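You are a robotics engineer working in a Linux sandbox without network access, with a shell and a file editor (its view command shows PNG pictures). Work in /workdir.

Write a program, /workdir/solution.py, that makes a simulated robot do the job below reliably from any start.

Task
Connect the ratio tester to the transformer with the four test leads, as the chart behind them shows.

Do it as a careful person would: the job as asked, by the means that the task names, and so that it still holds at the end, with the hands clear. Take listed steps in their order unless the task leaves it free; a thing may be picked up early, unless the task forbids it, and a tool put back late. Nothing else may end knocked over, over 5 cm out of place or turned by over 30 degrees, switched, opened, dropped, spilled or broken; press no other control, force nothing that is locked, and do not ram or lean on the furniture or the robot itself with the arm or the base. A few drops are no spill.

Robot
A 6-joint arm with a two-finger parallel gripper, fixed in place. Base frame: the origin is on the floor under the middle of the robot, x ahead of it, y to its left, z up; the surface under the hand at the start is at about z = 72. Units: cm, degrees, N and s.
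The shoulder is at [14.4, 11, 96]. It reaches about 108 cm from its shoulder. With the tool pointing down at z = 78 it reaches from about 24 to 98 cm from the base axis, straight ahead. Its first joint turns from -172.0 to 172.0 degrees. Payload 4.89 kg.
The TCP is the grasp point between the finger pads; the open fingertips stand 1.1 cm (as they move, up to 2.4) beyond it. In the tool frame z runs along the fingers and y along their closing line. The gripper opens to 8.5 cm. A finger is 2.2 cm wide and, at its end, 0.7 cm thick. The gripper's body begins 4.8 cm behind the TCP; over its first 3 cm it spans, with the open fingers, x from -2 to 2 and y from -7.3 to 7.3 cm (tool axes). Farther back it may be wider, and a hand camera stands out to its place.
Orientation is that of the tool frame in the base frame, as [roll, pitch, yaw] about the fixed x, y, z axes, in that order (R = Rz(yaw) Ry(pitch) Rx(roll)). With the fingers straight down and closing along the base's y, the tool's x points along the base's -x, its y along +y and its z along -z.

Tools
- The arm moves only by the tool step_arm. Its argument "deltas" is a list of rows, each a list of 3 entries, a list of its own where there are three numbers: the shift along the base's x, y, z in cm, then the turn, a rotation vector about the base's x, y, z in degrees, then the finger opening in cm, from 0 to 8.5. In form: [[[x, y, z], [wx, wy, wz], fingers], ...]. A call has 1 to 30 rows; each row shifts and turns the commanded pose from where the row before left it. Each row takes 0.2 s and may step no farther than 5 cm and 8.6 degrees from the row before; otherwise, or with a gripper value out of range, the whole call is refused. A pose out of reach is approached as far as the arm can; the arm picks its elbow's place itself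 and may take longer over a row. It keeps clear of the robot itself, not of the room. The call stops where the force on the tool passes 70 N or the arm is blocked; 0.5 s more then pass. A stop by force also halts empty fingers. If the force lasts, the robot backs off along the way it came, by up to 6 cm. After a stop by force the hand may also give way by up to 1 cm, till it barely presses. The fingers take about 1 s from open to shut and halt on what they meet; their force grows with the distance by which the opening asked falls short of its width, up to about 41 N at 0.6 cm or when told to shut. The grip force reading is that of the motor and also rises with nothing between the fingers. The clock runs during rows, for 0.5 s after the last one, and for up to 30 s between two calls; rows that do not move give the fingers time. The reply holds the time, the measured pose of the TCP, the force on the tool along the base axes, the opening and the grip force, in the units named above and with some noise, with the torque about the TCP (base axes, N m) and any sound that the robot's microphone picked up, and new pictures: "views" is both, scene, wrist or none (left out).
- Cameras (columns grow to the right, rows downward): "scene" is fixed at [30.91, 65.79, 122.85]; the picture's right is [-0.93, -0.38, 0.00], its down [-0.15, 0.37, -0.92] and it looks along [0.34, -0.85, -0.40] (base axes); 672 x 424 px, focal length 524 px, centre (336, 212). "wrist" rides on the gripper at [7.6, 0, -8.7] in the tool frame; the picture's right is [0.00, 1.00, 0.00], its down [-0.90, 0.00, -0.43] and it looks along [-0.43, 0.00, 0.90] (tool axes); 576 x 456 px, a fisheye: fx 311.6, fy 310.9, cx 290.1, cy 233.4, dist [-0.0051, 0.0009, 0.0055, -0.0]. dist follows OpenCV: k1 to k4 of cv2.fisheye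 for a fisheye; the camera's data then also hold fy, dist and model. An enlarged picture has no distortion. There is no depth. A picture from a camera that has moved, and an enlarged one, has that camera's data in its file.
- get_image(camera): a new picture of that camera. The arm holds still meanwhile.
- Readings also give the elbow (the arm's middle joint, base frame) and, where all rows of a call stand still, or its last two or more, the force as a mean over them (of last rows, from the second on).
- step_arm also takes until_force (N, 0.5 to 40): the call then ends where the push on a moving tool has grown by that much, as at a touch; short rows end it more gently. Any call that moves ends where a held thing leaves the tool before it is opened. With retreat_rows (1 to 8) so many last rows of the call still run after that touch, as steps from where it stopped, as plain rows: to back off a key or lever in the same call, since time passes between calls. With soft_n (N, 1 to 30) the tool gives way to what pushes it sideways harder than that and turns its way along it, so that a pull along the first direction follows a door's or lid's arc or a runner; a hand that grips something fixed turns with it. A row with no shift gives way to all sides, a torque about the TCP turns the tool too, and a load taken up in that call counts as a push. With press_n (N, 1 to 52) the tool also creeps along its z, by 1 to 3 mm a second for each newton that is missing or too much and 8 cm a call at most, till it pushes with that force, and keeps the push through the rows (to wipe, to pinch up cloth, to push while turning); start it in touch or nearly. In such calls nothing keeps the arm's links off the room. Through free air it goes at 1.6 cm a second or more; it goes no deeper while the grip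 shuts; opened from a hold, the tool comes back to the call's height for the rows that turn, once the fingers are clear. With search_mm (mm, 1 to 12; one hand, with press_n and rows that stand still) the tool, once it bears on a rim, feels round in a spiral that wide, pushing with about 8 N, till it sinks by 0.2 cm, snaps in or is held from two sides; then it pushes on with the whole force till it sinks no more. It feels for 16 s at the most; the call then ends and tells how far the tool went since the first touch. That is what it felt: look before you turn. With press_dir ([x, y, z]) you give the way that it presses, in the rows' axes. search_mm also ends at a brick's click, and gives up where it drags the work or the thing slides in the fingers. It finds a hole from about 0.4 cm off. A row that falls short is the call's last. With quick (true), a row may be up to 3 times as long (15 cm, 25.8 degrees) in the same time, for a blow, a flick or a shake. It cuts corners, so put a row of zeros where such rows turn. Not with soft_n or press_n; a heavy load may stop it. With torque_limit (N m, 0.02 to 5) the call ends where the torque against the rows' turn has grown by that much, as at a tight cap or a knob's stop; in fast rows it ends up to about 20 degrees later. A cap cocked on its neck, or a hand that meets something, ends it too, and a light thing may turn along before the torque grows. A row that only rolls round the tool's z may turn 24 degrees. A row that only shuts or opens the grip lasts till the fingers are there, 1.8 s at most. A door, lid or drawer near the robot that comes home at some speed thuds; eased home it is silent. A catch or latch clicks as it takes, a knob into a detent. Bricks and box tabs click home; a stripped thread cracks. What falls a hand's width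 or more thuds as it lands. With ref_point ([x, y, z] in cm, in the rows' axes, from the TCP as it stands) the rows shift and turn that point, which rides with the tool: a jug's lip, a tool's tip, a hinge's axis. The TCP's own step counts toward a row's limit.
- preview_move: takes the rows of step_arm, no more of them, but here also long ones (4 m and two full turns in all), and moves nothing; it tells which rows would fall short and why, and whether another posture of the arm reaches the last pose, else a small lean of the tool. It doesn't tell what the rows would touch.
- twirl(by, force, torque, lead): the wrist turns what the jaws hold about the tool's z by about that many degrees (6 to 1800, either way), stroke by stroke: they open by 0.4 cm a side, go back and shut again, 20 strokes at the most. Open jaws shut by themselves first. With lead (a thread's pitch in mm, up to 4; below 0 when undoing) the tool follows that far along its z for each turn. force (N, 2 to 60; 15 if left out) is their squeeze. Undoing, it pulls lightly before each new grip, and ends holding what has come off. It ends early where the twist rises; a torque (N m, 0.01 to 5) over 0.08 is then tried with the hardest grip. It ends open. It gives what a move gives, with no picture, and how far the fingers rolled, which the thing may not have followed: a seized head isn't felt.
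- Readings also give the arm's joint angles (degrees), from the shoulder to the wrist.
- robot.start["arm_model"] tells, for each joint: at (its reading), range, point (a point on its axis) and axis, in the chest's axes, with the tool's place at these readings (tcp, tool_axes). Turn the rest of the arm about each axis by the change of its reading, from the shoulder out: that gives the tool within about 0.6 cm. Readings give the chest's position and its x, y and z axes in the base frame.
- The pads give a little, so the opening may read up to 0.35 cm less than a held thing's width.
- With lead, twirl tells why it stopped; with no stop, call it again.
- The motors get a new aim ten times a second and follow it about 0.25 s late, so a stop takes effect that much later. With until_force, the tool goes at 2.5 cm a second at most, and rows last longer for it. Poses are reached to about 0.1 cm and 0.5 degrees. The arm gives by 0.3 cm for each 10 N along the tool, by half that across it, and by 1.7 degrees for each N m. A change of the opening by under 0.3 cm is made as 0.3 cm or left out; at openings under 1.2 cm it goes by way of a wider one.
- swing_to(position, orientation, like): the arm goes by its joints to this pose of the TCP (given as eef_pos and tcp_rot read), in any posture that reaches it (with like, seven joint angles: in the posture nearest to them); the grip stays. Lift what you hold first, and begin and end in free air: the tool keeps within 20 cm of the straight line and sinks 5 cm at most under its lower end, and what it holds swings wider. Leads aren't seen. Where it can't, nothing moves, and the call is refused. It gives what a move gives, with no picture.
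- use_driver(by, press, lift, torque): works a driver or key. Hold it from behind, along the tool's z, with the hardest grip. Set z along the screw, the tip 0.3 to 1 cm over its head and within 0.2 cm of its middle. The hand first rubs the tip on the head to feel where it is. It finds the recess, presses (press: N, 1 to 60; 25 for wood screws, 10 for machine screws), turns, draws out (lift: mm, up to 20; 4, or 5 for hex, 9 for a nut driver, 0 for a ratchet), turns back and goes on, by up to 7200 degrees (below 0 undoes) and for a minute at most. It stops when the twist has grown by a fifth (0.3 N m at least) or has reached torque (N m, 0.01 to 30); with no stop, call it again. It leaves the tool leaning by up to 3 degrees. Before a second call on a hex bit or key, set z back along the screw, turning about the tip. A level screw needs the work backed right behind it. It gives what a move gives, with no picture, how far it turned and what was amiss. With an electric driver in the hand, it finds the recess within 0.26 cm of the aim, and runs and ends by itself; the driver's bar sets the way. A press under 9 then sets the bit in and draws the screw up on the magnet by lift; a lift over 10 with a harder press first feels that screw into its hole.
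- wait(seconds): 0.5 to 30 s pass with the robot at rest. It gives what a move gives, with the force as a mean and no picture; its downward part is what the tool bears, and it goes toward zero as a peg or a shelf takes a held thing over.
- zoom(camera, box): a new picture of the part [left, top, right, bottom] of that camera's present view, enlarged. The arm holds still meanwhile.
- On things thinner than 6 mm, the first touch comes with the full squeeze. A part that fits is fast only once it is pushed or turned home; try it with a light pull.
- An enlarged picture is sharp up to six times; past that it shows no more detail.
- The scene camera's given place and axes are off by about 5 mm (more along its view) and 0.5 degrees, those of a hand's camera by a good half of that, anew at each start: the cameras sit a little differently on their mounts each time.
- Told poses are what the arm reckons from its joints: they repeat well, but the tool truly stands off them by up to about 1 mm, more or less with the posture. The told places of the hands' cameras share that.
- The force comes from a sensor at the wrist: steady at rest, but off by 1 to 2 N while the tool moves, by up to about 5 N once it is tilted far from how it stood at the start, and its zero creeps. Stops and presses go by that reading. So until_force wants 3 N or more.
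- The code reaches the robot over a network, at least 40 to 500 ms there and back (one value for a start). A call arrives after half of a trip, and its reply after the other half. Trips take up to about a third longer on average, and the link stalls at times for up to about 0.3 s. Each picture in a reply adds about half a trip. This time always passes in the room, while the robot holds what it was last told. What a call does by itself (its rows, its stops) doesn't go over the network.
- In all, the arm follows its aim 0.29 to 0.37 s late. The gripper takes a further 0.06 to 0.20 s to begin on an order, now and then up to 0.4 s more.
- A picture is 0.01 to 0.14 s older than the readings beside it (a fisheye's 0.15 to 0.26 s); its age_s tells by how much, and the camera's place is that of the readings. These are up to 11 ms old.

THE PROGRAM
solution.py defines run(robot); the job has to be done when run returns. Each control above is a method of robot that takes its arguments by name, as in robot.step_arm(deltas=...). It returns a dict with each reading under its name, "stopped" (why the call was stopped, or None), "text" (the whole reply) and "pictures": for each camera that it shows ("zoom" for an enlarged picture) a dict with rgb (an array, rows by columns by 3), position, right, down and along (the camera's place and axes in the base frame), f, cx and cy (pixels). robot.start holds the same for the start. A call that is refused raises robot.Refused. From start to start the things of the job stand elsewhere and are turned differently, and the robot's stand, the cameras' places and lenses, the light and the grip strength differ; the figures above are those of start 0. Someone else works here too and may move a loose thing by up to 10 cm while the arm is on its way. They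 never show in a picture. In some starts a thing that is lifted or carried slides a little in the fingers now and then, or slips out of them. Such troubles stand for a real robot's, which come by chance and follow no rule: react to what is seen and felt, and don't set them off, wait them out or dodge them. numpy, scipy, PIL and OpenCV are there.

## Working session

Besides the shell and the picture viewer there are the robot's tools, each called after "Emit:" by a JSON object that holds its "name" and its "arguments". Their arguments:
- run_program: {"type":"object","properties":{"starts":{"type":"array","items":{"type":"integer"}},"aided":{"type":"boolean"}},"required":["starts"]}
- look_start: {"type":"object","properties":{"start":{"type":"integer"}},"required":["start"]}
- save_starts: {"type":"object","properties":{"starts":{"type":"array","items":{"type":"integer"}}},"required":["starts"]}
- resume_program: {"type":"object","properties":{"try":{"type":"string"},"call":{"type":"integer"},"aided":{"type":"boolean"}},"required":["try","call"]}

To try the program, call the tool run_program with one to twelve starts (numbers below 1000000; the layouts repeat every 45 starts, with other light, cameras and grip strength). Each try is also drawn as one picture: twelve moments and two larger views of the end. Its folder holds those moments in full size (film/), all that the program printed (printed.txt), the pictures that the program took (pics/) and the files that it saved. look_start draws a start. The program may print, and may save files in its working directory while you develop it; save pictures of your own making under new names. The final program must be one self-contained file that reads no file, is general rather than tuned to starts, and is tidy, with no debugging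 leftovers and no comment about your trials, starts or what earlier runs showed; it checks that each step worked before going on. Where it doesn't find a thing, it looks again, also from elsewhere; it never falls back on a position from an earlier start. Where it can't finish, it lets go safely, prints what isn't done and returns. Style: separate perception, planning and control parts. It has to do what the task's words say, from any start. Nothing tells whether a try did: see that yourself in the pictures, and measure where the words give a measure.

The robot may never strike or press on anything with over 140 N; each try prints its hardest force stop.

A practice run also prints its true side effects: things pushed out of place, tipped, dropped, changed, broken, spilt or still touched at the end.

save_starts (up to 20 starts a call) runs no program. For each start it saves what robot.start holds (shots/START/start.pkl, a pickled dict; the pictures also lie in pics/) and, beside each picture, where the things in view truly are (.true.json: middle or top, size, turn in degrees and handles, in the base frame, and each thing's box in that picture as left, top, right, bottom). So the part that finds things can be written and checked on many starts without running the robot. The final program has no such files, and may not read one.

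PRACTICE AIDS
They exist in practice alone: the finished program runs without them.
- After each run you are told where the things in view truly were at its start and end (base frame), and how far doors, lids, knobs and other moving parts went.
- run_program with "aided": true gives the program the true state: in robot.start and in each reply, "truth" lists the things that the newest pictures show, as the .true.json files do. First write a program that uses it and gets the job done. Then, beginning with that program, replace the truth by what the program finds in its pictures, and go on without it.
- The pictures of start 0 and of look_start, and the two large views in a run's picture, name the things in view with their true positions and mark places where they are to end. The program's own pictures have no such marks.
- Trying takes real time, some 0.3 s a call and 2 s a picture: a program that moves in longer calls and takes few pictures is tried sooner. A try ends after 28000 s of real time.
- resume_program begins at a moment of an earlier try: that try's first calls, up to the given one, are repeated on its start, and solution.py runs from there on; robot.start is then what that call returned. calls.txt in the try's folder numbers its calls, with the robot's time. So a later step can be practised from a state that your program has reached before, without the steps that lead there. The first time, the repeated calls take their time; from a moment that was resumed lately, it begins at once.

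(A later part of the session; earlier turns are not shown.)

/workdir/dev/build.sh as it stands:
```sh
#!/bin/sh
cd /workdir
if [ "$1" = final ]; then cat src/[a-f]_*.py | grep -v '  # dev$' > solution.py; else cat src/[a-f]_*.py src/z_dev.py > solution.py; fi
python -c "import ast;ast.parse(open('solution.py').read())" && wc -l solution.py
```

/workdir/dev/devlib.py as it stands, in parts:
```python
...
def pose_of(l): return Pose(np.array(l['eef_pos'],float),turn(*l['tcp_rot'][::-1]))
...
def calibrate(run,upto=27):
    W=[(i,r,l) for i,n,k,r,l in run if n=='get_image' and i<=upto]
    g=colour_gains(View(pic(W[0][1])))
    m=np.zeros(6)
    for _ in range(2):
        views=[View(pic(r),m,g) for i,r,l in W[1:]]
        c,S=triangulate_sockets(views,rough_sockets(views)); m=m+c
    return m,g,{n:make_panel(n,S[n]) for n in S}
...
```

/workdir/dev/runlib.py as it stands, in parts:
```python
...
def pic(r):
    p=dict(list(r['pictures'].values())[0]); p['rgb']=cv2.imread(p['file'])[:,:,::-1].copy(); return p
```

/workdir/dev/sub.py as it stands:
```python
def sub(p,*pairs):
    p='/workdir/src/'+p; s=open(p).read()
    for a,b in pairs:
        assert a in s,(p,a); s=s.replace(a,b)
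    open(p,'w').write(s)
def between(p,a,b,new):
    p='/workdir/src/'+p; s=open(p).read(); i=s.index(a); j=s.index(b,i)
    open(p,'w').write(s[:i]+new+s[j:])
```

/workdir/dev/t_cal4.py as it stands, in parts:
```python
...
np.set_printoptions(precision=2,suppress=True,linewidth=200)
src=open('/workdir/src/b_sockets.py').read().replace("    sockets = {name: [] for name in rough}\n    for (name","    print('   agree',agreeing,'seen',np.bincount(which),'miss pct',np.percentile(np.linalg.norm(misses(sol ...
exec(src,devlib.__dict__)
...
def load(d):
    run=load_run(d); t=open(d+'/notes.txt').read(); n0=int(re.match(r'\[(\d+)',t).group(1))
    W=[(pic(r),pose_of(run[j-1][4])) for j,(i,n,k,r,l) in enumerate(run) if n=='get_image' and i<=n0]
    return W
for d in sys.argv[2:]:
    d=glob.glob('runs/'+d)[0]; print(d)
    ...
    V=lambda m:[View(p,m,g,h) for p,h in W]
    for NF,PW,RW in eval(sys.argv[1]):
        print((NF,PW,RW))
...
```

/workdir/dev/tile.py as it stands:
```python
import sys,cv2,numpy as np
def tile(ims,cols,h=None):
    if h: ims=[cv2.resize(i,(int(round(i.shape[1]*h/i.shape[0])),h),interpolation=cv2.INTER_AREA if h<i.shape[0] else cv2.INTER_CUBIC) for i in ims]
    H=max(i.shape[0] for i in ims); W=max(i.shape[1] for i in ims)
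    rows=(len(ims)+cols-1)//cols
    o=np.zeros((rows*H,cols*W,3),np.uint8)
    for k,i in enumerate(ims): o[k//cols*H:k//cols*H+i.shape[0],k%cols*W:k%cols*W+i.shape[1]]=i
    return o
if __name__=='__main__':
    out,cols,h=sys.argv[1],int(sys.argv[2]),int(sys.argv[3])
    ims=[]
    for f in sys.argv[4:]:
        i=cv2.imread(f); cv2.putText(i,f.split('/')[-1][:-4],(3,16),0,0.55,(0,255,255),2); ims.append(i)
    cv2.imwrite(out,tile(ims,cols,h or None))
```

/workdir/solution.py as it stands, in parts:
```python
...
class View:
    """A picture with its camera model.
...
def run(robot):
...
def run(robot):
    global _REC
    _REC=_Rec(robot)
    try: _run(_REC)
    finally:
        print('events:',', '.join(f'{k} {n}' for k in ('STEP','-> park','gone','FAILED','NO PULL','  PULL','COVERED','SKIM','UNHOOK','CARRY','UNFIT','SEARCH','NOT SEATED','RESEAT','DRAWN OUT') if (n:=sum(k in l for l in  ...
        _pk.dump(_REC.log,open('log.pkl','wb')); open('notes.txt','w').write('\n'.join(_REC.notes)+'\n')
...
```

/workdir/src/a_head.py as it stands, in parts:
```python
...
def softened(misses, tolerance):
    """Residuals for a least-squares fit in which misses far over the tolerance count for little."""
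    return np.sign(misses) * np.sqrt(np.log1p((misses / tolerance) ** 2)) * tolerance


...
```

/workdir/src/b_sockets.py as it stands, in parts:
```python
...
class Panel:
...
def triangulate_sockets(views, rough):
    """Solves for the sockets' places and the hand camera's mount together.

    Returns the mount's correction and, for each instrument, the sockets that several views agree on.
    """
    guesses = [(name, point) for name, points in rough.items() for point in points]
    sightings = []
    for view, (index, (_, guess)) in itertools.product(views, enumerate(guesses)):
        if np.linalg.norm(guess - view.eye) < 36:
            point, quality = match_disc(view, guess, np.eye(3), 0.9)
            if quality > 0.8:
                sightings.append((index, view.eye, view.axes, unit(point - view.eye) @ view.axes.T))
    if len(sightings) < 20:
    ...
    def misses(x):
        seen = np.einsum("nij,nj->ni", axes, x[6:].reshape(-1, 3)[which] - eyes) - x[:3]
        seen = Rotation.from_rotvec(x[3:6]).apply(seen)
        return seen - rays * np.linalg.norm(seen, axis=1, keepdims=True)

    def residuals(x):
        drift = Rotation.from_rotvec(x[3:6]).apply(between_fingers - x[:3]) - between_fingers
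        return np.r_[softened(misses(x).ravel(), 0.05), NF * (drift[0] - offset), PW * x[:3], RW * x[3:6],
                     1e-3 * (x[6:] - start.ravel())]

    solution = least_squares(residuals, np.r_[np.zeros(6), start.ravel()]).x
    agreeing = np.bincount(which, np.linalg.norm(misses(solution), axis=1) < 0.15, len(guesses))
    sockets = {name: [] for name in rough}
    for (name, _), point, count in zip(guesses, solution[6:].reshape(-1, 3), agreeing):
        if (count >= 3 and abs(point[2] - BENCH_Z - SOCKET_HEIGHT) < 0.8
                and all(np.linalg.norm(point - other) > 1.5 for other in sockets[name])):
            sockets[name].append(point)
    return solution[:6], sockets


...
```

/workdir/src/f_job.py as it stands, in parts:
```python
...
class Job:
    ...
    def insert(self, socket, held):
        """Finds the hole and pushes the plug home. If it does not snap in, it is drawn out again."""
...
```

```bash
cd /workdir && ls shots | head -60 | tr '\n' ' '; ls runs/023_start37; ls runs | grep start37; python - <<'E'
import json,glob
for f in glob.glob('/workdir/shots/37/**/*.true.json',recursive=True):
    print(f); d=json.load(open(f))
    for t in (d if isinstance(d,list) else d.get('things',d)): print(t)
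E
head -c 5000 runs/023_start37/notes.txt
```

```text
0 1 10 11 12 13 14 15 16 17 18 19 2 20 21 22 23 24 25 26 27 28 29 3 30 31 32 33 34 35 36 37 38 39 4 40 41 42 43 44 45 46 47 48 49 5 6 7 8 9 cal.pkl
calls.txt
film
film.png
log.pkl
notes.txt
pics
printed.txt
solution.py
019_start37
023_start37
/workdir/shots/37/pics/000_wrist.true.json
{'name': 'red test lead', 'centre': [48.9, 12.4, 72.2], 'corners': [[59.0, 11.5, 72.6], [48.4, 20.9, 72.2], [40.4, 10.9, 72.2], [52.0, 2.7, 72.6]], 'top_z': 72.6, 'box': [342, 43, 459, 166]}
{'name': 'red plug', 'centre': [60.9, 9.9, 72.6], 'size': [1.3, 1.3, 5.4], 'yaw': -129.0, 'tilt': 90, 'foot_top_z': [72.0, 73.3], 'box': [374, 160, 399, 187]}
{'name': 'red plug', 'centre': [53.9, 1.2, 72.6], 'size': [1.3, 1.3, 5.4], 'yaw': -129.0, 'tilt': 90, 'foot_top_z': [72.0, 73.3], 'box': [323, 115, 349, 143]}
{'name': 'black test lead', 'centre': [47.7, -12.8, 72.2], 'corners': [[56.4, -7.7, 72.6], [42.2, -6.0, 72.2], [41.8, -19.3, 72.2], [55.7, -18.9, 72.6]], 'top_z': 72.6, 'box': [188, 47, 296, 146]}
{'name': 'black plug', 'centre': [58.8, -7.8, 72.6], 'size': [1.3, 1.3, 5.4], 'yaw': -93.0, 'tilt': 90, 'foot_top_z': [72.0, 73.3], 'box': [274, 142, 282, 176]}
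{'name': 'black plug', 'centre': [58.2, -19.0, 72.6], 'size': [1.3, 1.3, 5.4], 'yaw': -93.0, 'tilt': 90, 'foot_top_z': [72.0, 73.3], 'box': [203, 140, 214, 173]}
{'name': 'yellow test lead', 'centre': [39.7, -25.1, 72.3], 'corners': [[49.4, -24.1, 72.6], [37.7, -17.1, 72.4], [32.0, -28.2, 72.1], [44.6, -33.9, 72.6]], 'top_z': 72.6, 'box': [115, -5, 224, 113]}
{'name': 'yellow plug', 'centre': [51.6, -25.3, 72.6], 'size': [1.3, 1.3, 5.4], 'yaw': -116.0, 'tilt': 90, 'foot_top_z': [72.0, 73.3], 'box': [161, 103, 178, 135]}
{'name': 'yellow plug', 'centre': [46.8, -35.2, 72.6], 'size': [1.3, 1.3, 5.4], 'yaw': -119.0, 'tilt': 90, 'foot_top_z': [72.0, 73.3], 'box': [107, 82, 124, 114]}
{'name': 'blue test lead', 'centre': [43.8, -55.7, 72.2], 'corners': [[53.0, -59.8, 72.6], [51.1, -48.7, 72.6], [37.5, -50.2, 72.2], [38.9, -62.6, 72.2]], 'top_z': 72.6, 'box': [-4, 52, 78, 155]}
{'name': 'blue plug', 'centre': [53.6, -48.3, 72.6], 'size': [1.3, 1.3, 5.4], 'yaw': -80.0, 'tilt': 90, 'foot_top_z': [72.0, 73.3], 'box': [55, 129, 72, 161]}
{'name': 'blue plug', 'centre': [55.5, -59.3, 72.6], 'size': [1.3, 1.3, 5.4], 'yaw': -80.0, 'tilt': 90, 'foot_top_z': [72.0, 73.3], 'box': [22, 146, 36, 175]}
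/workdir/shots/37/pics/000_scene.true.json
{'name': 'red test lead', 'centre': [48.9, 12.4, 72.2], 'corners': [[59.0, 11.5, 72.6], [48.4, 20.9, 72.2], [40.4, 10.9, 72.2], [52.0, 2.7, 72.6]], 'top_z': 72.6, 'box': [261, 190, 329, 213]}
{'name': 'red plug', 'centre': [60.9, 9.9, 72.6], 'size': [1.3, 1.3, 5.4], 'yaw': -129.0, 'tilt': 90, 'foot_top_z': [72.0, 73.3], 'box': [329, 196, 347, 203]}
{'name': 'red plug', 'centre': [53.9, 1.2, 72.6], 'size': [1.3, 1.3, 5.4], 'yaw': -129.0, 'tilt': 90, 'foot_top_z': [72.0, 73.3], 'box': [308, 210, 327, 218]}
{'name': 'black test lead', 'centre': [47.7, -12.8, 72.2], 'corners': [[56.4, -7.7, 72.6], [42.2, -6.0, 72.2], [41.8, -19.3, 72.2], [55.7, -18.9, 72.6]], 'top_z': 72.6, 'box': [269, 227, 340, 259]}
{'name': 'black plug', 'centre': [58.8, -7.8, 72.6], 'size': [1.3, 1.3, 5.4], 'yaw': -93.0, 'tilt': 90, 'foot_top_z': [72.0, 73.3], 'box': [333, 223, 355, 230]}
{'name': 'black plug', 'centre': [58.2, -19.0, 72.6], 'size': [1.3, 1.3, 5.4], 'yaw': -93.0, 'tilt': 90, 'foot_top_z': [72.0, 73.3], 'box': [340, 244, 365, 252]}
{'name': 'yellow test lead', 'centre': [39.7, -25.1, 72.3], 'corners': [[49.4, -24.1, 72.6], [37.7, -17.1, 72.4], [32.0, -28.2, 72.1], [44.6, -33.9, 72.6]], 'top_z': 72.6, 'box': [227, 251, 314, 291]}
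{'name': 'yellow plug', 'centre': [51.6, -25.3, 72.6], 'size': [1.3, 1.3, 5.4], 'yaw': -116.0, 'tilt': 90, 'foot_top_z': [72.0, 73.3], 'box': [314, 259, 341, 269]}
{'name': 'yellow plug', 'centre': [46.8, -35.2, 72.6], 'size': [1.3, 1.3, 5.4], 'yaw': -119.0, 'tilt': 90, 'foot_top_z': [72.0, 73.3], 'box': [297, 287, 325, 298]}
{'name': 'blue test lead', 'centre': [43.8, -55.7, 72.2], 'corners': [[53.0, -59.8, 72.6], [51.1, -48.7, 72.6], [37.5, -50.2, 72.2], [38.9, -62.6, 72.2]], 'top_z': 72.6, 'box': [261, 333, 381, 416]}
{'name': 'blue plug', 'centre': [53.6, -48.3, 72.6], 'size': [1.3, 1.3, 5.4], 'yaw': -80.0, 'tilt': 90, 'foot_top_z': [72.0, 73.3], 'box': [349, 324, 380, 338]}
{'name': 'blue plug', 'centre': [55.5, -59.3, 72.6], 'size': [1.3, 1.3, 5.4], 'yaw': -80.0, 'tilt': 90, 'foot_top_z': [72.0, 73.3], 'box': [380, 368, 415, 384]}
[27] site 63.48 1.45 72.1 [ 0.69  0.4  -0.09  0.    0.02  0.01]
[30]    label H1 0.82 0.22
[30]    label PRIMARY 230 0.81 0.24
[30]    label H2 0.91 0.4
[30]    label PRIMARY 0 0.82 0.31
[30]    label PRIMARY 115 -1.02 0.01
[30]    label X1 0.78 0.21
[30]    label SECONDARY 12 0.78 0.33
[30]    label X2 0.87 0.26
[30]    label SECONDARY 0 0.89 0.46
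[30]   chart {'red': ('H1', 'PRIMARY 230'), 'black': ('H2', 'PRIMARY 0'), 'yellow': ('X1', 'SECONDARY 12'), 'blue': ('X2', 'SECONDARY 0')}
[36] seen yellow(-17,-36|-29)0.99 red(-10,0|-38)0.99 black(-5,-9|-2)0.98 yellow(-12,-26|-26)0.98 red(-3,9|-39)0.97 blue(-10,-49|11)0.97 blue(-8,-60|10)0.97 black(-5,-20|1)0.96 yellow(-28,-27|172)0.55
[36] STEP red [-9.77  0.31] -38 -> H1
[39]   inspect 0.99 err - clear 6.14 cover 0.0 
[43]   pregrasp 1.0 [ 0.04  0.08 -0.03] err -
[46]   grasp 0.03 1.27 36.6
[49]     firm fit 0.34 [ 0.01 -0.02  0.02] False
[49]     held fit 0.6 [-0.27  0.49  2.16] 31.25 err -
[49]     hole 0.73 [-0.    0.15 -0.01] False
[52]     firm fit 0.68 [-0.   -0.04 -0.01] False
[52]     held fit 1.0 [-0.11  0.49  2.25] 21.48 err -
[52]     hole 0.83 [-0.    0.07 -0.04] True
[54]     in [0.42 0.04 0.04] [ 1.1 -1.3  0.5]
[56] INJECT short
[56]     seated [0.83 0.04 0.04]
[59]     gap fit red 0.95 0.54
[70]     push 7 [-31.3 -10.6   8.6] snap
[74]     gap fit red 0.89 0.0
[74]   RESEAT 0.0 snap
[85] seen yellow(-17,-36|-28)0.99 black(-5,-9|-3)0.98 red(-3,9|-38)0.98 yellow(-12,-26|-26)0.98 black(-5,-20|-1)0.97 blue(-10,-49|11)0.97 blue(-8,-60|10)0.96 yellow(-28,-27|173)0.56
[85] STEP black [-4.92 -8.9 ] -3 -> H2
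[88]   inspect 0.95 err - clear 2.51 cover 0.0 
[92]   pregrasp 0.99 [ 0.09  0.02 -0.05] err -
[95]   grasp FAILED 0.96
[102] seen yellow(-17,-36|-30)0.99 black(-5,-20|-1)0.98 yellow(-12,-26|-26)0.97 red(-3,9|-38)0.97 black(-5,-9|-2)0.97 blue(-8,-60|10)0.96 blue(-10,-49|11)0.96 yellow(-28,-27|172)0.55
[102] STEP black [-4.75 -8.69] -2 -> H2
[105]   inspect 0.95 err - clear 2.37 cover 0.0 
[109]   pregrasp 0.99 [ 0.14 -0.01 -0.05] err -
[112]   grasp 0.06 1.27 36.6
[115]     firm fit 0.36 [-0.    0.19 -0.  ] False
[115]     held fit 0.69 [-0.57  0.26  2.82] 26.43 err -
[115]   UNFIT
[117]   put down [-5.5  -4.89] [-0.02 -0.04 -0.06] 1.27
[128] seen black(-6,-5|1)0.99 yellow(-17,-36|-30)0.99 red(-3,9|-38)0.98 yellow(-12,-26|-25)0.98 blue(-10,-49|11)0.97 black(-5,-20|-6)0.97 blue(-8,-60|10)0.96 yellow(-28,-27|174)0.57
[128] STEP black [-5.61 -4.55] 1 -> H2
[131]   inspect 0.97 err - clear 1.76 cover 0.0 
[135]   pregrasp 0.98 [ 0.12  0.04 -0.05] err -
[138]   grasp FAILED 0.92
[148] seen yellow(-17,-36|-29)0.99 red(-3,9|-38)0.98 yellow(-12,-26|-26)0.98 black(-6,-4|3)0.98 blue(-8,-60|10)0.96 blue(-10,-49|11)0.96 black(-5,-20|-7)0.95 yellow(-28,-27|170)0.56
[148] STEP black [-5.67 -4.43] 3 -> H2
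[151]   inspect 0.95 err - clear 1.78 cover 0.0 
[155]   pregrasp 0.98 [ 0.13  0.03 -0.05] err -
[158]   grasp FAILED 1.06
[168] seen yellow(-17,-36|-30)0.99 black(-6,-4|4)0.98 black(-5,-20|-0)0.98 red(-3,9|-38)0.97 yellow(-12,-26|-25)0.97 blue(-8,-60|9)0.97 blue(-10,-49|10)0.96 yellow(-28,-27|171)0.56
[168] STEP blue [-10.04 -49.35] 10 -> SECONDARY 0
[171]   inspect 0.98 err - clear 8.51 cover 0.0 
[175]   pregrasp 1.0 [ 0.   -0.03  0.02] err -
[178]   grasp -0.0 1.27 36.6
[181]     firm fit 0.36 [0.02 0.35 0.03] False
[181]     held fit 0.56 [-0.2   0.34  2.01] 28.18 err -
[181]   UNFIT
[183]   put down [ -5.5  -42.39] [-0.06 -0.06 -0.03] 1.27
[191] seen yellow(-17,-36|-29)0.99 yellow(-12,-26|-25)0.98 red(-3,9|-40)0.97 blue(-6,-42|11)0.97 black(-5,-20|-0)0.97 blue(-8,-60|10)0.97 black(-6,-4|3)0.97
[191] STEP blue [ -5.53 -42.03] 11 -> SECONDARY 0
[194]   inspect 0.98 err - clear 4.23 cover 0.0 
[198]   pregrasp 1.0 [ 0.05 -0.02  0.01] err -
[201]   grasp -0.05 1.32 36.9
[204]     firm fit 0.36 [0.01 0.35 0.02] False
[204]     held fit 0.69 [0.04 0.45 1.47] 36.51 err -
[204]   UNFIT
[206]   put down [ -5.5  -42.39] [ 0.01 -0.05 -0.03] 1.27
[214] seen yellow(-17,-36|-29)0.99 black(-5,-20|-0)0.98 yellow(-12,-26|-25)0.97 red(-3,9|-39)0.97 blue(-8,-60|10)0.97 black(-6,-4|2)0.97 blue(-6,-42|11)0.96 yellow(-28,-27|172)0.57
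[214] STEP blue [ -5.57 -42.07] 11 -> SECONDARY 0
[217]   inspect 0.97 err - clear 4.25 cover 0.0 
[221]   pregrasp 1.0 [ 0.06 -0.02  0.02] err -
[224]   grasp 0.01 1.32 36.8
[227]     firm fit 1.0 [0.02 0.46 0.02] False
[227]     held fit 1.0 [-0.23  0.52  2.29] 19.94 err -
[227]     hole 0.83 [-0.    0.1   0.01] True
[229]     in [ 0.29  0.01 -0.02] [0.4 0.  0.7]
[230]     SEARCH [ 0.94 -0.01 -0.05] [-0.8 -0.3 -0.1]
[236]     push 5 [-22.4   3.5   4.7] snap
[237] INJECT deaf
[237]     NOT SEATED [ 1.47 -0.02 -0.01] 
[241]     firm fit 1.0 [-0.   -0.01 -0.01] False
[241]     held fit 1.0 [-0.23  0.52  2.29] 19.38 err -
[241]     hole 0.97 [-0.    0.07  0.  ] True
[243]     in [0.54 0.02 0.03] [-0.3 -0.1 -0.3]
[250]     push 7 [-24.1   3.8   2.7] snap
[251]     seated [ 1.44  0.02 -0.02]
[254]     gap fit blue 0.99 -0.0
[262] seen yellow(-17,-36|-29)
```

```bash
cd /workdir && python - <<'E'
import sys; sys.path.insert(0,'dev')
from sub import *
sub('b_sockets.py',("softened(misses(x).ravel(), 0.05)","softened(misses(x).ravel(), 0.12)"),("axis=1) < 0.15, len(guesses))","axis=1) < 0.3, len(guesses))"))
E
python dev/t_cal4.py '[(2.5,0.05,2),(2.5,0.2,6),(2.5,0.4,12)]' '023*start37' | grep -v agree; time python dev/t_cal3.py '[(2.5,0.05,2),(2.5,0.2,6),(2.5,0.4,12)]'
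```

```text
runs/023_start37
(2.5, 0.05, 2)
10 [ 0.05  0.43 -0.17] [0.1  0.15 0.24]
[[-0.02  0.01  0.05 -0.05  0.06  0.07  0.04  0.09  0.12  0.16]
 [ 0.21  0.19  0.18  0.28  0.27  0.21  0.15  0.14  0.13  0.09]
 [ 0.12  0.1   0.09  0.21  0.12  0.13  0.17  0.14  0.12  0.09]]
(2.5, 0.2, 6)
10 [ 0.06  0.31 -0.16] [0.33 0.16 0.24]
[[-0.03  0.01  0.04 -0.05  0.05  0.07  0.04  0.09  0.12  0.16]
 [ 0.21  0.19  0.18  0.27  0.27  0.21  0.15  0.14  0.12  0.09]
 [ 0.1   0.08  0.07  0.18  0.1   0.12  0.15  0.12  0.09  0.06]]
(2.5, 0.4, 12)
10 [ 0.06  0.25 -0.15] [0.46 0.16 0.24]
[[-0.03  0.01  0.04 -0.05  0.05  0.07  0.04  0.09  0.12  0.16]
 [ 0.21  0.19  0.18  0.27  0.27  0.21  0.15  0.14  0.12  0.09]
 [ 0.09  0.07  0.05  0.17  0.09  0.1   0.14  0.1   0.08  0.04]]
55 2
(2.5, 0.05, 2) fails 0 mean [-0.02 -0.01 -0.02  0.  ] std [0.04 0.06 0.05 0.01] max [0.16 0.19 0.14 0.06]
(2.5, 0.2, 6) fails 0 mean [-0.02 -0.01 -0.02  0.  ] std [0.04 0.06 0.05 0.01] max [0.16 0.18 0.14 0.05]
(2.5, 0.4, 12) fails 0 mean [-0.02 -0.01 -0.02  0.  ] std [0.04 0.06 0.05 0.01] max [0.16 0.19 0.14 0.05]
real	2m50.286s
user	5m29.228s
sys	0m5.198s
```

```bash
cd /workdir && python - <<'E'
import sys; sys.path.insert(0,'dev')
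from sub import *
sub('b_sockets.py',
("""        return np.r_[softened(misses(x).ravel(), 0.12), NF * (drift[0] - offset), PW * x[:3], RW * x[3:6],
                     1e-3 * (x[6:] - start.ravel())]
""","""        return np.r_[softened(misses(x).ravel(), 0.12), 2.5 * (drift[0] - offset),
                     0.2 * x[:3], 6.0 * x[3:6], 1e-3 * (x[6:] - start.ravel())]
"""),
("""    Returns the mount's correction and, for each instrument, the sockets that several views agree on.
""","""    The mount is held near its told pose, and to one that has the fingers where they show.
    Returns the mount's correction and, for each instrument, the sockets that several views agree on.
"""))
sub('../dev/devlib.py',("""    W=[(i,r,l) for i,n,k,r,l in run if n=='get_image' and i<=upto]""","""    W=[(i,r,pose_of(run[j-1][4])) for j,(i,n,k,r,l) in enumerate(run) if n=='get_image' and i<=upto]"""),("View(pic(r),m,g) for","View(pic(r),m,g,l) for"))
E
dev/build.sh; tail -5 solution.py; grep -n "INJECT" solution.py
```

```text
1483 solution.py
def terr(colour,pose):
    c=[t for t in (_REC and _REC.truth or []) if t['name']==colour+' plug']
    if not c: return '-'
    t=min(c,key=lambda t:np.linalg.norm(np.array(t['centre'])-pose.origin))
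    return np.r_[pose.axes.T@(pose.place([.2,0,0])-t['centre']),wrap(2*(pose.yaw-t['yaw']-90))/2]
```

Emit:
{"name": "run_program", "arguments": {"starts": [37,20,57,100001,100013,100027]}}

```text
start 37: the program ran to its end; ended at 807 s after 406 calls; force stops 0; side effects: none; picture: runs/024_start37/film.png
truly, at the start (base frame, cm): red test lead middle [48.9, 12.4, 72.2]; red plug middle [60.9, 9.9, 72.6], turned -129.0 degrees; red plug middle [53.9, 1.2, 72.6], turned -129.0 degrees; black test lead middle [47.7, -12.8, 72.2]; black plug middle [58.8, -7.8, 72.6], turned -93.0 degrees; black plug middle [58.2, -19.0, 72.6], turned -93.0 degrees; yellow test lead middle [39.7, -25.1, 72.3]; yellow plug middle [51.6, -25.3, 72.6], turned -116.0 degrees; yellow plug middle [46.8, -35.2, 72.6], turned -119.0 degrees; blue test lead middle [43.8, -55.7, 72.2]; blue plug middle [53.6, -48.3, 72.6], turned -80.0 degrees; blue plug middle [55.5, -59.3, 72.6], turned -80.0 degrees
truly, at the end (base frame, cm): red test lead middle [52.9, -19.3, 75.7]; red plug middle [62.2, -35.6, 77.5], turned -90.0 degrees; red plug middle [62.2, 1.0, 77.5], turned -90.0 degrees; black test lead middle [53.5, -14.0, 73.8]; black plug middle [62.2, -4.0, 77.5], turned -90.0 degrees; black plug middle [62.2, -27.0, 77.5], turned -90.0 degrees; yellow test lead middle [53.2, -28.6, 74.2]; yellow plug middle [62.2, -9.0, 77.5], turned -89.0 degrees; yellow plug middle [62.2, -45.7, 77.5], turned -90.0 degrees; blue test lead middle [51.9, -25.4, 74.7]; blue plug middle [62.2, -41.4, 77.5], turned -90.0 degrees; blue plug middle [62.2, -14.0, 77.5], turned -90.0 degrees
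All four leads are connected.
events: STEP 10, UNFIT 2, SEARCH 2

start 20: the program ran to its end; ended at 1919 s after 1124 calls; force stops 0; side effects: none; picture: runs/024_start20/film.png
truly, at the start (base frame, cm): red test lead middle [62.4, 15.5, 72.2]; red plug middle [74.6, 16.6, 72.6], turned -112.0 degrees; red plug middle [70.4, 6.2, 72.6], turned -112.0 degrees; black test lead middle [57.7, -22.3, 72.3]; black plug middle [67.4, -14.8, 72.6], turned -80.0 degrees; black plug middle [69.4, -25.8, 72.6], turned -80.0 degrees; yellow test lead middle [51.3, -34.7, 72.2]; yellow plug middle [62.5, -29.6, 72.7], turned -94.0 degrees; yellow plug middle [61.8, -40.9, 72.6], turned -93.0 degrees; blue test lead middle [52.7, -54.8, 72.2]; blue plug middle [64.8, -53.1, 72.6], turned -109.0 degrees; blue plug middle [61.1, -63.6, 72.6], turned -109.0 degrees
truly, at the end (base frame, cm): red test lead middle [53.5, 13.1, 72.2]; red plug middle [64.3, 10.8, 72.6], turned -123.0 degrees; red plug middle [56.8, -0.1, 72.6], turned -154.0 degrees; black test lead middle [57.6, -22.2, 72.3]; black plug middle [67.4, -14.8, 72.6], turned -80.0 degrees; black plug middle [69.3, -25.8, 72.6], turned -83.0 degrees; yellow test lead middle [51.3, -34.6, 72.2]; yellow plug middle [62.5, -29.1, 72.7], turned -93.0 degrees; yellow plug middle [61.8, -40.8, 72.6], turned -93.0 degrees; blue test lead middle [50.6, -56.2, 72.2]; blue plug middle [60.5, -55.8, 72.6], turned -115.0 degrees; blue plug middle [61.1, -63.7, 72.6], turned -108.0 degrees
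Not done: no seated plug in H1, PRIMARY 230, H2, PRIMARY 0, X1, SECONDARY 12, X2, SECONDARY 0
events: STEP 45, -> park 4, FAILED 37, NO PULL 1,   PULL 6, COVERED 2, SKIM 10

start 57: the program ran to its end; ended at 549 s after 329 calls; force stops 0; side effects: none; picture: runs/024_start57/film.png
truly, at the start (base frame, cm): red test lead middle [53.2, -10.8, 72.2]; red plug middle [62.6, -3.0, 72.6], turned -77.0 degrees; red plug middle [65.1, -13.9, 72.6], turned -77.0 degrees; black test lead middle [53.9, -26.8, 72.4]; black plug middle [67.0, -18.8, 72.6], turned -78.0 degrees; black plug middle [69.4, -29.8, 72.6], turned -78.0 degrees; yellow test lead middle [49.9, -34.4, 72.2]; yellow plug middle [60.3, -28.0, 72.6], turned -85.0 degrees; yellow plug middle [61.2, -39.1, 72.6], turned -85.0 degrees; blue test lead middle [57.0, -63.6, 72.2]; blue plug middle [67.5, -57.5, 72.6], turned -87.0 degrees; blue plug middle [68.1, -68.7, 72.6], turned -87.0 degrees
truly, at the end (base frame, cm): red test lead middle [61.4, -28.5, 74.5]; red plug middle [72.2, -45.6, 77.5], turned -90.0 degrees; red plug middle [72.2, -9.0, 77.5], turned -90.0 degrees; black test lead middle [58.4, -27.2, 74.1]; black plug middle [72.2, -14.0, 77.5], turned -90.0 degrees; black plug middle [72.2, -37.0, 77.5], turned -90.0 degrees; yellow test lead middle [62.9, -37.0, 74.0]; yellow plug middle [72.2, -19.0, 77.5], turned -90.0 degrees; yellow plug middle [72.2, -55.7, 77.5], turned -90.0 degrees; blue test lead middle [61.7, -35.9, 76.5]; blue plug middle [72.2, -51.4, 77.5], turned -90.0 degrees; blue plug middle [72.2, -24.0, 77.5], turned -90.0 degrees
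All four leads are connected.
events: STEP 8

start 100001: the program ran to its end; ended at 556 s after 370 calls; force stops 0; side effects: none; picture: runs/024_start100001/film.png
truly, at the start (base frame, cm): red test lead middle [55.2, -3.4, 72.2]; red plug middle [66.7, 0.9, 72.6], turned -96.0 degrees; red plug middle [65.5, -10.2, 72.6], turned -99.0 degrees; black test lead middle [53.3, -19.0, 72.2]; black plug middle [65.3, -16.5, 72.6], turned -107.0 degrees; black plug middle [62.2, -27.2, 72.6], turned -106.0 degrees; yellow test lead middle [51.6, -36.5, 72.2]; yellow plug middle [63.7, -34.7, 72.6], turned -109.0 degrees; yellow plug middle [60.0, -45.3, 72.6], turned -109.0 degrees; blue test lead middle [52.7, -60.8, 72.2]; blue plug middle [64.3, -56.8, 72.6], turned -99.0 degrees; blue plug middle [62.6, -67.9, 72.6], turned -99.0 degrees
truly, at the end (base frame, cm): red test lead middle [62.4, -29.2, 74.9]; red plug middle [72.2, -45.6, 77.5], turned -90.0 degrees; red plug middle [72.2, -9.0, 77.5], turned -90.0 degrees; black test lead middle [62.2, -25.5, 73.7]; black plug middle [72.2, -14.0, 77.5], turned -90.0 degrees; black plug middle [72.2, -37.0, 77.5], turned -90.0 degrees; yellow test lead middle [63.6, -37.9, 74.1]; yellow plug middle [72.2, -19.0, 77.5], turned -90.0 degrees; yellow plug middle [72.2, -55.7, 77.5], turned -90.0 degrees; blue test lead middle [61.5, -36.0, 74.8]; blue plug middle [72.2, -51.4, 77.5], turned -90.0 degrees; blue plug middle [72.2, -24.0, 77.5], turned -90.0 degrees
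All four leads are connected.
events: STEP 9, -> park 1

start 100013: the program ran to its end; ended at 802 s after 410 calls; force stops 0; side effects: none; picture: runs/024_start100013/film.png
truly, at the start (base frame, cm): red test lead middle [60.4, 11.7, 72.2]; red plug middle [67.4, 21.8, 72.6], turned -62.0 degrees; red plug middle [72.7, 11.9, 72.6], turned -62.0 degrees; black test lead middle [49.5, -13.4, 72.2]; black plug middle [61.6, -11.4, 72.6], turned -108.0 degrees; black plug middle [58.2, -22.1, 72.6], turned -108.0 degrees; yellow test lead middle [50.0, -37.4, 72.2]; yellow plug middle [59.5, -29.9, 72.6], turned -80.0 degrees; yellow plug middle [61.5, -40.9, 72.6], turned -80.0 degrees; blue test lead middle [46.7, -53.2, 72.2]; blue plug middle [56.5, -47.9, 72.6], turned -83.0 degrees; blue plug middle [58.2, -57.3, 72.6], turned -88.0 degrees
truly, at the end (base frame, cm): red test lead middle [57.3, -19.3, 74.9]; red plug middle [67.2, -35.6, 77.5], turned -90.0 degrees; red plug middle [67.2, 1.0, 77.5], turned -90.0 degrees; black test lead middle [57.1, -15.6, 73.7]; black plug middle [67.2, -4.0, 77.5], turned -90.0 degrees; black plug middle [67.2, -27.0, 77.5], turned -90.0 degrees; yellow test lead middle [58.5, -27.6, 74.8]; yellow plug middle [67.2, -9.0, 77.5], turned -90.0 degrees; yellow plug middle [67.2, -45.7, 77.5], turned -90.0 degrees; blue test lead middle [56.8, -23.7, 74.4]; blue plug middle [67.2, -41.4, 77.5], turned -90.0 degrees; blue plug middle [67.2, -14.0, 77.5], turned -90.0 degrees
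All four leads are connected.
events: STEP 11, -> park 2,   PULL 1

start 100027: the program ran to its end; ended at 544 s after 330 calls; force stops 0; side effects: none; picture: runs/024_start100027/film.png
truly, at the start (base frame, cm): red test lead middle [48.9, 12.4, 72.2]; red plug middle [60.9, 9.9, 72.6], turned -129.0 degrees; red plug middle [53.9, 1.2, 72.6], turned -129.0 degrees; black test lead middle [47.7, -12.8, 72.2]; black plug middle [58.8, -7.8, 72.6], turned -93.0 degrees; black plug middle [58.2, -19.0, 72.6], turned -93.0 degrees; yellow test lead middle [39.7, -25.1, 72.3]; yellow plug middle [51.7, -25.2, 72.6], turned -116.0 degrees; yellow plug middle [46.8, -35.2, 72.6], turned -119.0 degrees; blue test lead middle [43.8, -55.7, 72.2]; blue plug middle [53.6, -48.3, 72.6], turned -80.0 degrees; blue plug middle [55.5, -59.3, 72.6], turned -80.0 degrees
truly, at the end (base frame, cm): red test lead middle [53.0, -19.3, 75.7]; red plug middle [62.2, -35.6, 77.5], turned -90.0 degrees; red plug middle [62.2, 1.0, 77.5], turned -90.0 degrees; black test lead middle [53.3, -14.1, 73.7]; black plug middle [62.2, -4.0, 77.5], turned -90.0 degrees; black plug middle [62.2, -27.0, 77.5], turned -90.0 degrees; yellow test lead middle [53.2, -28.8, 74.3]; yellow plug middle [62.2, -9.0, 77.5], turned -89.0 degrees; yellow plug middle [62.2, -45.7, 77.5], turned -90.0 degrees; blue test lead middle [51.9, -25.4, 74.7]; blue plug middle [62.2, -41.4, 77.5], turned -90.0 degrees; blue plug middle [62.2, -14.0, 77.5], turned -90.0 degrees
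All four leads are connected.
events: STEP 8
```

```bash
cd /workdir; head -c 3500 runs/024_start20/notes.txt; echo; ls runs | grep 'start20$'; for d in runs/*_start20; do grep -h site $d/notes.txt; done; for d in runs/024_*; do echo $d; grep -h site $d/notes.txt; grep -h 'held fit' $d/notes.txt | head -4; done
```

```text
[27] site 73.39 -4.67 71.88 [-0.66 -0.05 -0.13  0.01 -0.   -0.01]
[30]    label H1 0.82 0.21
[30]    label PRIMARY 230 0.8 0.26
[30]    label PRIMARY 115 0.04 0.12
[30]    label PRIMARY 230 -0.65 0.01
[30]    label H2 0.9 0.4
[30]    label PRIMARY 0 0.83 0.33
[30]    label X1 0.78 0.2
[30]    label SECONDARY 12 0.8 0.35
[30]    label PRIMARY 115 -0.63 0.04
[30]    label X2 0.86 0.23
[30]    label SECONDARY 0 0.89 0.44
[30]   chart {'red': ('H1', 'PRIMARY 230'), 'black': ('H2', 'PRIMARY 0'), 'yellow': ('X1', 'SECONDARY 12'), 'blue': ('X2', 'SECONDARY 0')}
[39] seen red(1,21|-22)1.00 black(-4,-22|11)0.99 yellow(-12,-37|-3)0.99 black(-6,-11|10)0.99 yellow(-11,-25|-4)0.99 red(-3,10|-22)0.98 blue(-9,-49|-20)0.98 blue(-13,-59|-20)0.97
[39] STEP red [-3.19 10.29] -22 -> H1
[42]   inspect 0.97 err - clear 4.35 cover 0.0 
[46]   pregrasp 0.96 [-0.05 -0.07  0.  ] err -
[49]   grasp FAILED 1.38
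[59] seen red(1,21|-22)1.00 yellow(-12,-37|-3)0.99 black(-4,-22|11)0.98 red(-3,10|-22)0.98 yellow(-11,-25|-5)0.98 blue(-9,-49|-20)0.97 black(-6,-11|11)0.97 blue(-12,-60|-20)0.97
[59] STEP black [ -6.17 -10.81] 11 -> H2
[62]   inspect 0.95 err - clear 4.19 cover 0.0 
[66]   pregrasp 0.92 [ 0.06  0.01 -0.04] err -
[69]   grasp FAILED 1.35
[79] seen red(1,21|-22)0.99 yellow(-12,-37|-3)0.99 black(-6,-11|10)0.98 black(-4,-22|12)0.98 red(-3,10|-22)0.98 yellow(-11,-25|-4)0.98 blue(-12,-60|-20)0.97 blue(-9,-49|-20)0.97
[79] STEP black [ -6.27 -10.81] 10 -> H2
[82]   inspect 0.95 err - clear 4.18 cover 0.0 
[86]   pregrasp 0.93 [ 0.06 -0.01 -0.05] err -
[89]   grasp FAILED 1.37
[99] seen red(1,21|-22)1.00 yellow(-12,-37|-2)0.99 yellow(-11,-25|-4)0.98 black(-6,-11|11)0.98 red(-3,10|-22)0.98 black(-4,-22|12)0.98 blue(-9,-49|-19)0.97 blue(-12,-59|-21)0.97 black(-19,-24|151)0.57
[99] STEP red [-3.2  10.28] -22 -> H1
[102]   inspect 0.97 err - clear 4.35 cover 0.0 
[106]   pregrasp 0.96 [-0.02 -0.05  0.  ] err -
[109]   grasp FAILED 1.39
[119] seen red(1,21|-22)1.00 yellow(-12,-37|-2)0.99 black(-6,-11|10)0.99 black(-4,-22|12)0.98 yellow(-11,-25|-4)0.98 red(-3,10|-23)0.98 blue(-9,-49|-20)0.98 blue(-12,-59|-20)0.96 black(-19,-24|151)0.56
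[119] STEP blue [ -8.81 -48.9 ] -20 -> SECONDARY 0
[122]   inspect 0.97 err - clear 7.0 cover 0.0 
[126]   pregrasp 1.0 [-0.   -0.04  0.  ] err -
[129]   grasp FAILED 1.34
[139] seen red(1,21|-22)1.00 black(-4,-22|11)0.99 yellow(-12,-37|-3)0.99 yellow(-11,-25|-4)0.98 red(-3,10|-22)0.98 black(-6,-11|12)0.98 blue(-9,-49|-21)0.98 blue(-12,-59|-20)0.97
[139] STEP blue [ -8.82 -48.89] -21 -> SECONDARY 0
[142]   inspect 0.97 err - clear 7.04 cover 0.0 
[146]   pregrasp 0.94 [ 0.    0.   -0.01] err -
[149]   grasp FAILED 1.35
[159] seen red(1,21|-21)0.99 black(-4,-22|11)0.99 yellow(-12,-37|-3)0.99 yellow(-11,-25|-4)0.99 red(-3,10|-22)0.98 blue(-9,-49|-20)0.98 black(-6,-11|10)0.98 blue(-12,-59|-20)0.96
[159] STEP yellow [-11.05 -25.48] -4 -> park
[162]   inspect 0.97 err - clear 9.9 cover 0.13 COVERED
[164]   SKIM [-2.82  0.    1.03] -0.0
[168]   pregrasp 0.77 [-0.04  0.26 -0.  ] err -
[171]   grasp FAILED 1.36
[181] seen red(1,21|-22)1.00 yellow(-12,-37|-3)0.99 black(-4,-22|11)0.99 red(-3,10|-22)0.98 black(-6,-11|10)0.98 yellow(-11,-25|-5)0.98 blue(-9,-49|-20)0.98 blue(-12,-59|-20)0.96
[181] STEP yellow [-11.05 -25.27] -5 -> park
[184]   inspect 0.97 err - clear 9.91 cover 0.25 COVERED
[186]   SKIM [-2.82  0.    1.03] 0.02
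[190]   pregrasp 0.68 [0.11 0.34 0.02] err -
[193]   grasp FAILED 1.36
[203] seen red(1,21|-21)1.00 black(-4,-22|10)0.99 blac
017_start20
018_start20
024_start20
[27] site 73.41 -4.1 71.9 [-0.11  0.03 -0.18  0.01 -0.   -0.  ]
[27] site 73.39 -4.12 71.86 [-0.14 -0.   -0.15  0.01 -0.   -0.01]
[27] site 73.39 -4.67 71.88 [-0.66 -0.05 -0.13  0.01 -0.   -0.01]
runs/024_start100001
[45] site 73.48 -9.02 72.0 [-0.41  0.   -0.19  0.   -0.   -0.01]
[67]     held fit 1.0 [-0.21 -0.02  2.26] 19.94 err -
[104]     held fit 1.0 [-0.11 -0.02  2.36] 20.11 err -
[161]     held fit 1.0 [-0.15 -0.03  2.3 ] 19.55 err -
[195]     held fit 1.0 [-0.11 -0.02  2.29] 19.93 err -
runs/024_start100013
[27] site 68.43 0.83 71.93 [ 0.05  0.03  0.12 -0.    0.   -0.  ]
[72]     held fit 1.0 [-0.14 -0.14  2.25] 20.99 err -
[133]     held fit 1.0 [-0.15 -0.15  2.33] 20.07 err -
[194]     held fit 1.0 [-0.21 -0.12  2.42] 20.27 err -
[230]     held fit 1.0 [-0.17 -0.1   2.34] 19.98 err -
runs/024_start100027
[27] site 63.47 0.99 72.0 [-0.08 -0.17  0.23 -0.   -0.   -0.  ]
[49]     held fit 1.0 [-0.19 -0.03  2.34] 19.82 err -
[85]     held fit 1.0 [-0.19 -0.03  2.26] 19.66 err -
[120]     held fit 1.0 [-0.16 -0.05  2.26] 19.69 err -
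[156]     held fit 1.0 [-0.28 -0.04  2.3 ] 19.8 err -
runs/024_start20
[27] site 73.39 -4.67 71.88 [-0.66 -0.05 -0.13  0.01 -0.   -0.01]
runs/024_start37
[45] site 63.48 1.43 72.12 [ 0.61  0.36 -0.12  0.    0.02  0.  ]
[67]     held fit 1.0 [-0.19  0.47  2.37] 20.45 err -
[104]     held fit 0.58 [-0.18  0.41  2.39] 20.28 err -
[130]     held fit 0.75 [-0.33  0.4   2.32] 25.99 err -
[133]     held fit 0.98 [-0.24  0.49  2.38] 20.46 err -
runs/024_start57
[27] site 73.4 -8.76 71.95 [-0.03  0.19  0.53 -0.01  0.    0.  ]
[49]     held fit 1.0 [-0.11  0.18  2.27] 19.29 err -
[86]     held fit 1.0 [-0.26  0.17  2.28] 20.17 err -
[122]     held fit 1.0 [-0.19  0.15  2.31] 19.93 err -
[156]     held fit 1.0 [-0.28  0.14  2.26] 19.71 err -
```

```bash
cd /workdir && sed -i 's/for NF,PW,RW in eval(sys.argv\[1\]):/for NF,PW,RW in [(0,0,0)]:/; s/sys.argv\[2:\]/sys.argv[1:]/' dev/t_cal4.py && python dev/t_cal4.py '024*start20'; python dev/t_cal5.py '024*start20'
```

```text
runs/024_start20
(0, 0, 0)
   agree [4. 4. 0. 3. 6. 6. 0. 6. 4. 4. 4. 4.] seen [4 4 0 3 6 6 0 6 4 4 4 4] miss pct [0.03 0.03 0.04 0.05] off -0.09 m [ 0.07  0.05 -0.13] [ 0.27 -0.   -0.27] z [77.39 77.4  77.5  77.41 77.39 77.37 77.5  77.38 77.35 77.36 77.39 77.39]
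   agree [4. 4. 4. 6. 6. 0. 5. 4. 4. 4. 4.] seen [4 4 4 6 6 0 5 4 4 4 4] miss pct [0.03 0.03 0.04 0.05] off -0.05 m [ 0.03 -0.03 -0.01] [ 0.03  0.06 -0.01] z [77.37 77.39 77.41 77.38 77.37 77.5  77.35 77.34 77.35 77.38 77.38]
   agree [4. 4. 4. 6. 6. 0. 5. 4. 4. 4. 4.] seen [4 4 4 6 6 0 5 4 4 4 4] miss pct [0.03 0.04 0.04 0.05] off -0.03 m [ 0.   -0.01  0.  ] [0.01 0.   0.  ] z [77.37 77.38 77.41 77.38 77.37 77.5  77.35 77.33 77.35 77.37 77.38]
10 [ 0.11  0.01 -0.14] [ 0.31  0.06 -0.27]
[[-0.05 -0.07 -0.09 -0.04 -0.02 -0.01  0.01 -0.01 -0.03 -0.04]
 [-0.03 -0.03 -0.02 -0.04 -0.02 -0.01 -0.01  0.    0.01  0.02]
 [-0.13 -0.12 -0.09 -0.12 -0.13 -0.15 -0.17 -0.15 -0.13 -0.12]]
runs/024_start20
[73.5 -4.  77.5]
3 age 0.221 cam in hand [ 7.76 -0.02 -8.7 ] joints [-57.4, -18.6, 0.0, 120.3, 114.3, 71.8, -55.3] F [0.3, 0.9, 0.4] None
     []
6 age 0.223 cam in hand [ 7.75 -0.03 -8.72] joints [-15.0, 23.0, 0.0, 124.1, 178.1, 100.5, 16.9] F [0.5, 1.9, 0.4] None
     [[-0.17, -0.15, -0.13, -0.1, -0.03], [-0.25, -0.24, -0.24, -0.23, -0.31]]
9 age 0.234 cam in hand [ 7.73 -0.04 -8.72] joints [-23.3, 23.3, 0.0, 95.8, 121.7, 88.8, -23.2] F [-0.2, 1.2, 0.7] None
     [[-0.18, -0.14, -0.1, -0.06, 0.03, 0.03, 0.04], [-0.31, -0.29, -0.27, -0.24, -0.17, -0.14, -0.11]]
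12 age 0.226 cam in hand [ 7.72  0.01 -8.71] joints [-41.2, 23.0, 0.0, 115.1, 146.8, 58.7, -73.7] F [2.0, 0.2, 0.5] None
     [[-0.07, -0.06, -0.01, 0.03], [-0.4, -0.35, -0.29, -0.24]]
15 age 0.217 cam in hand [ 7.7   0.01 -8.73] joints [-35.6, 25.9, 0.0, 135.5, 198.4, 66.7, -27.7] F [0.7, 0.4, -0.2] None
     [[-0.13, -0.11, -0.07, -0.04, 0.04, 0.05, 0.06], [-0.31, -0.29, -0.26, -0.23, -0.16, -0.14, -0.11]]
18 age 0.242 cam in hand [ 7.71  0.   -8.74] joints [-45.7, 31.6, 0.0, 108.6, 172.4, 84.1, -9.3] F [0.4, 1.6, 0.5] None
     [[-0.15, -0.13, -0.1, -0.06, -0.04, -0.02], [-0.24, -0.24, -0.24, -0.25, -0.24, -0.24]]
21 age 0.233 cam in hand [ 7.7  -0.03 -8.71] joints [-45.3, 39.8, 0.0, 69.0, 110.3, 88.2, -45.1] F [-0.1, 1.7, 0.3] None
     [[-0.18, -0.19, -0.19, -0.17, -0.14, -0.07, -0.03, -0.01], [-0.36, -0.34, -0.29, -0.27, -0.25, -0.22, -0.2, -0.17]]
24 age 0.231 cam in hand [ 7.71 -0.01 -8.73] joints [-59.5, 42.8, 0.0, 76.9, 117.2, 57.6, -95.1] F [0.4, 0.0, -0.2] None
     [[-0.11, -0.11, -0.09, -0.04, 0.02, 0.06], [-0.41, -0.39, -0.34, -0.28, -0.22, -0.17]]
27 age 0.222 cam in hand [ 7.7   0.01 -8.71] joints [-60.7, 35.7, 0.0, 107.6, 167.2, 53.5, -53.0] F [1.0, 0.6, 0.1] None
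     [[-0.13, -0.13, -0.11, -0.08, -0.01, 0.03, 0.07], [-0.41, -0.36, -0.34, -0.32, -0.29, -0.26, -0.25]]
```

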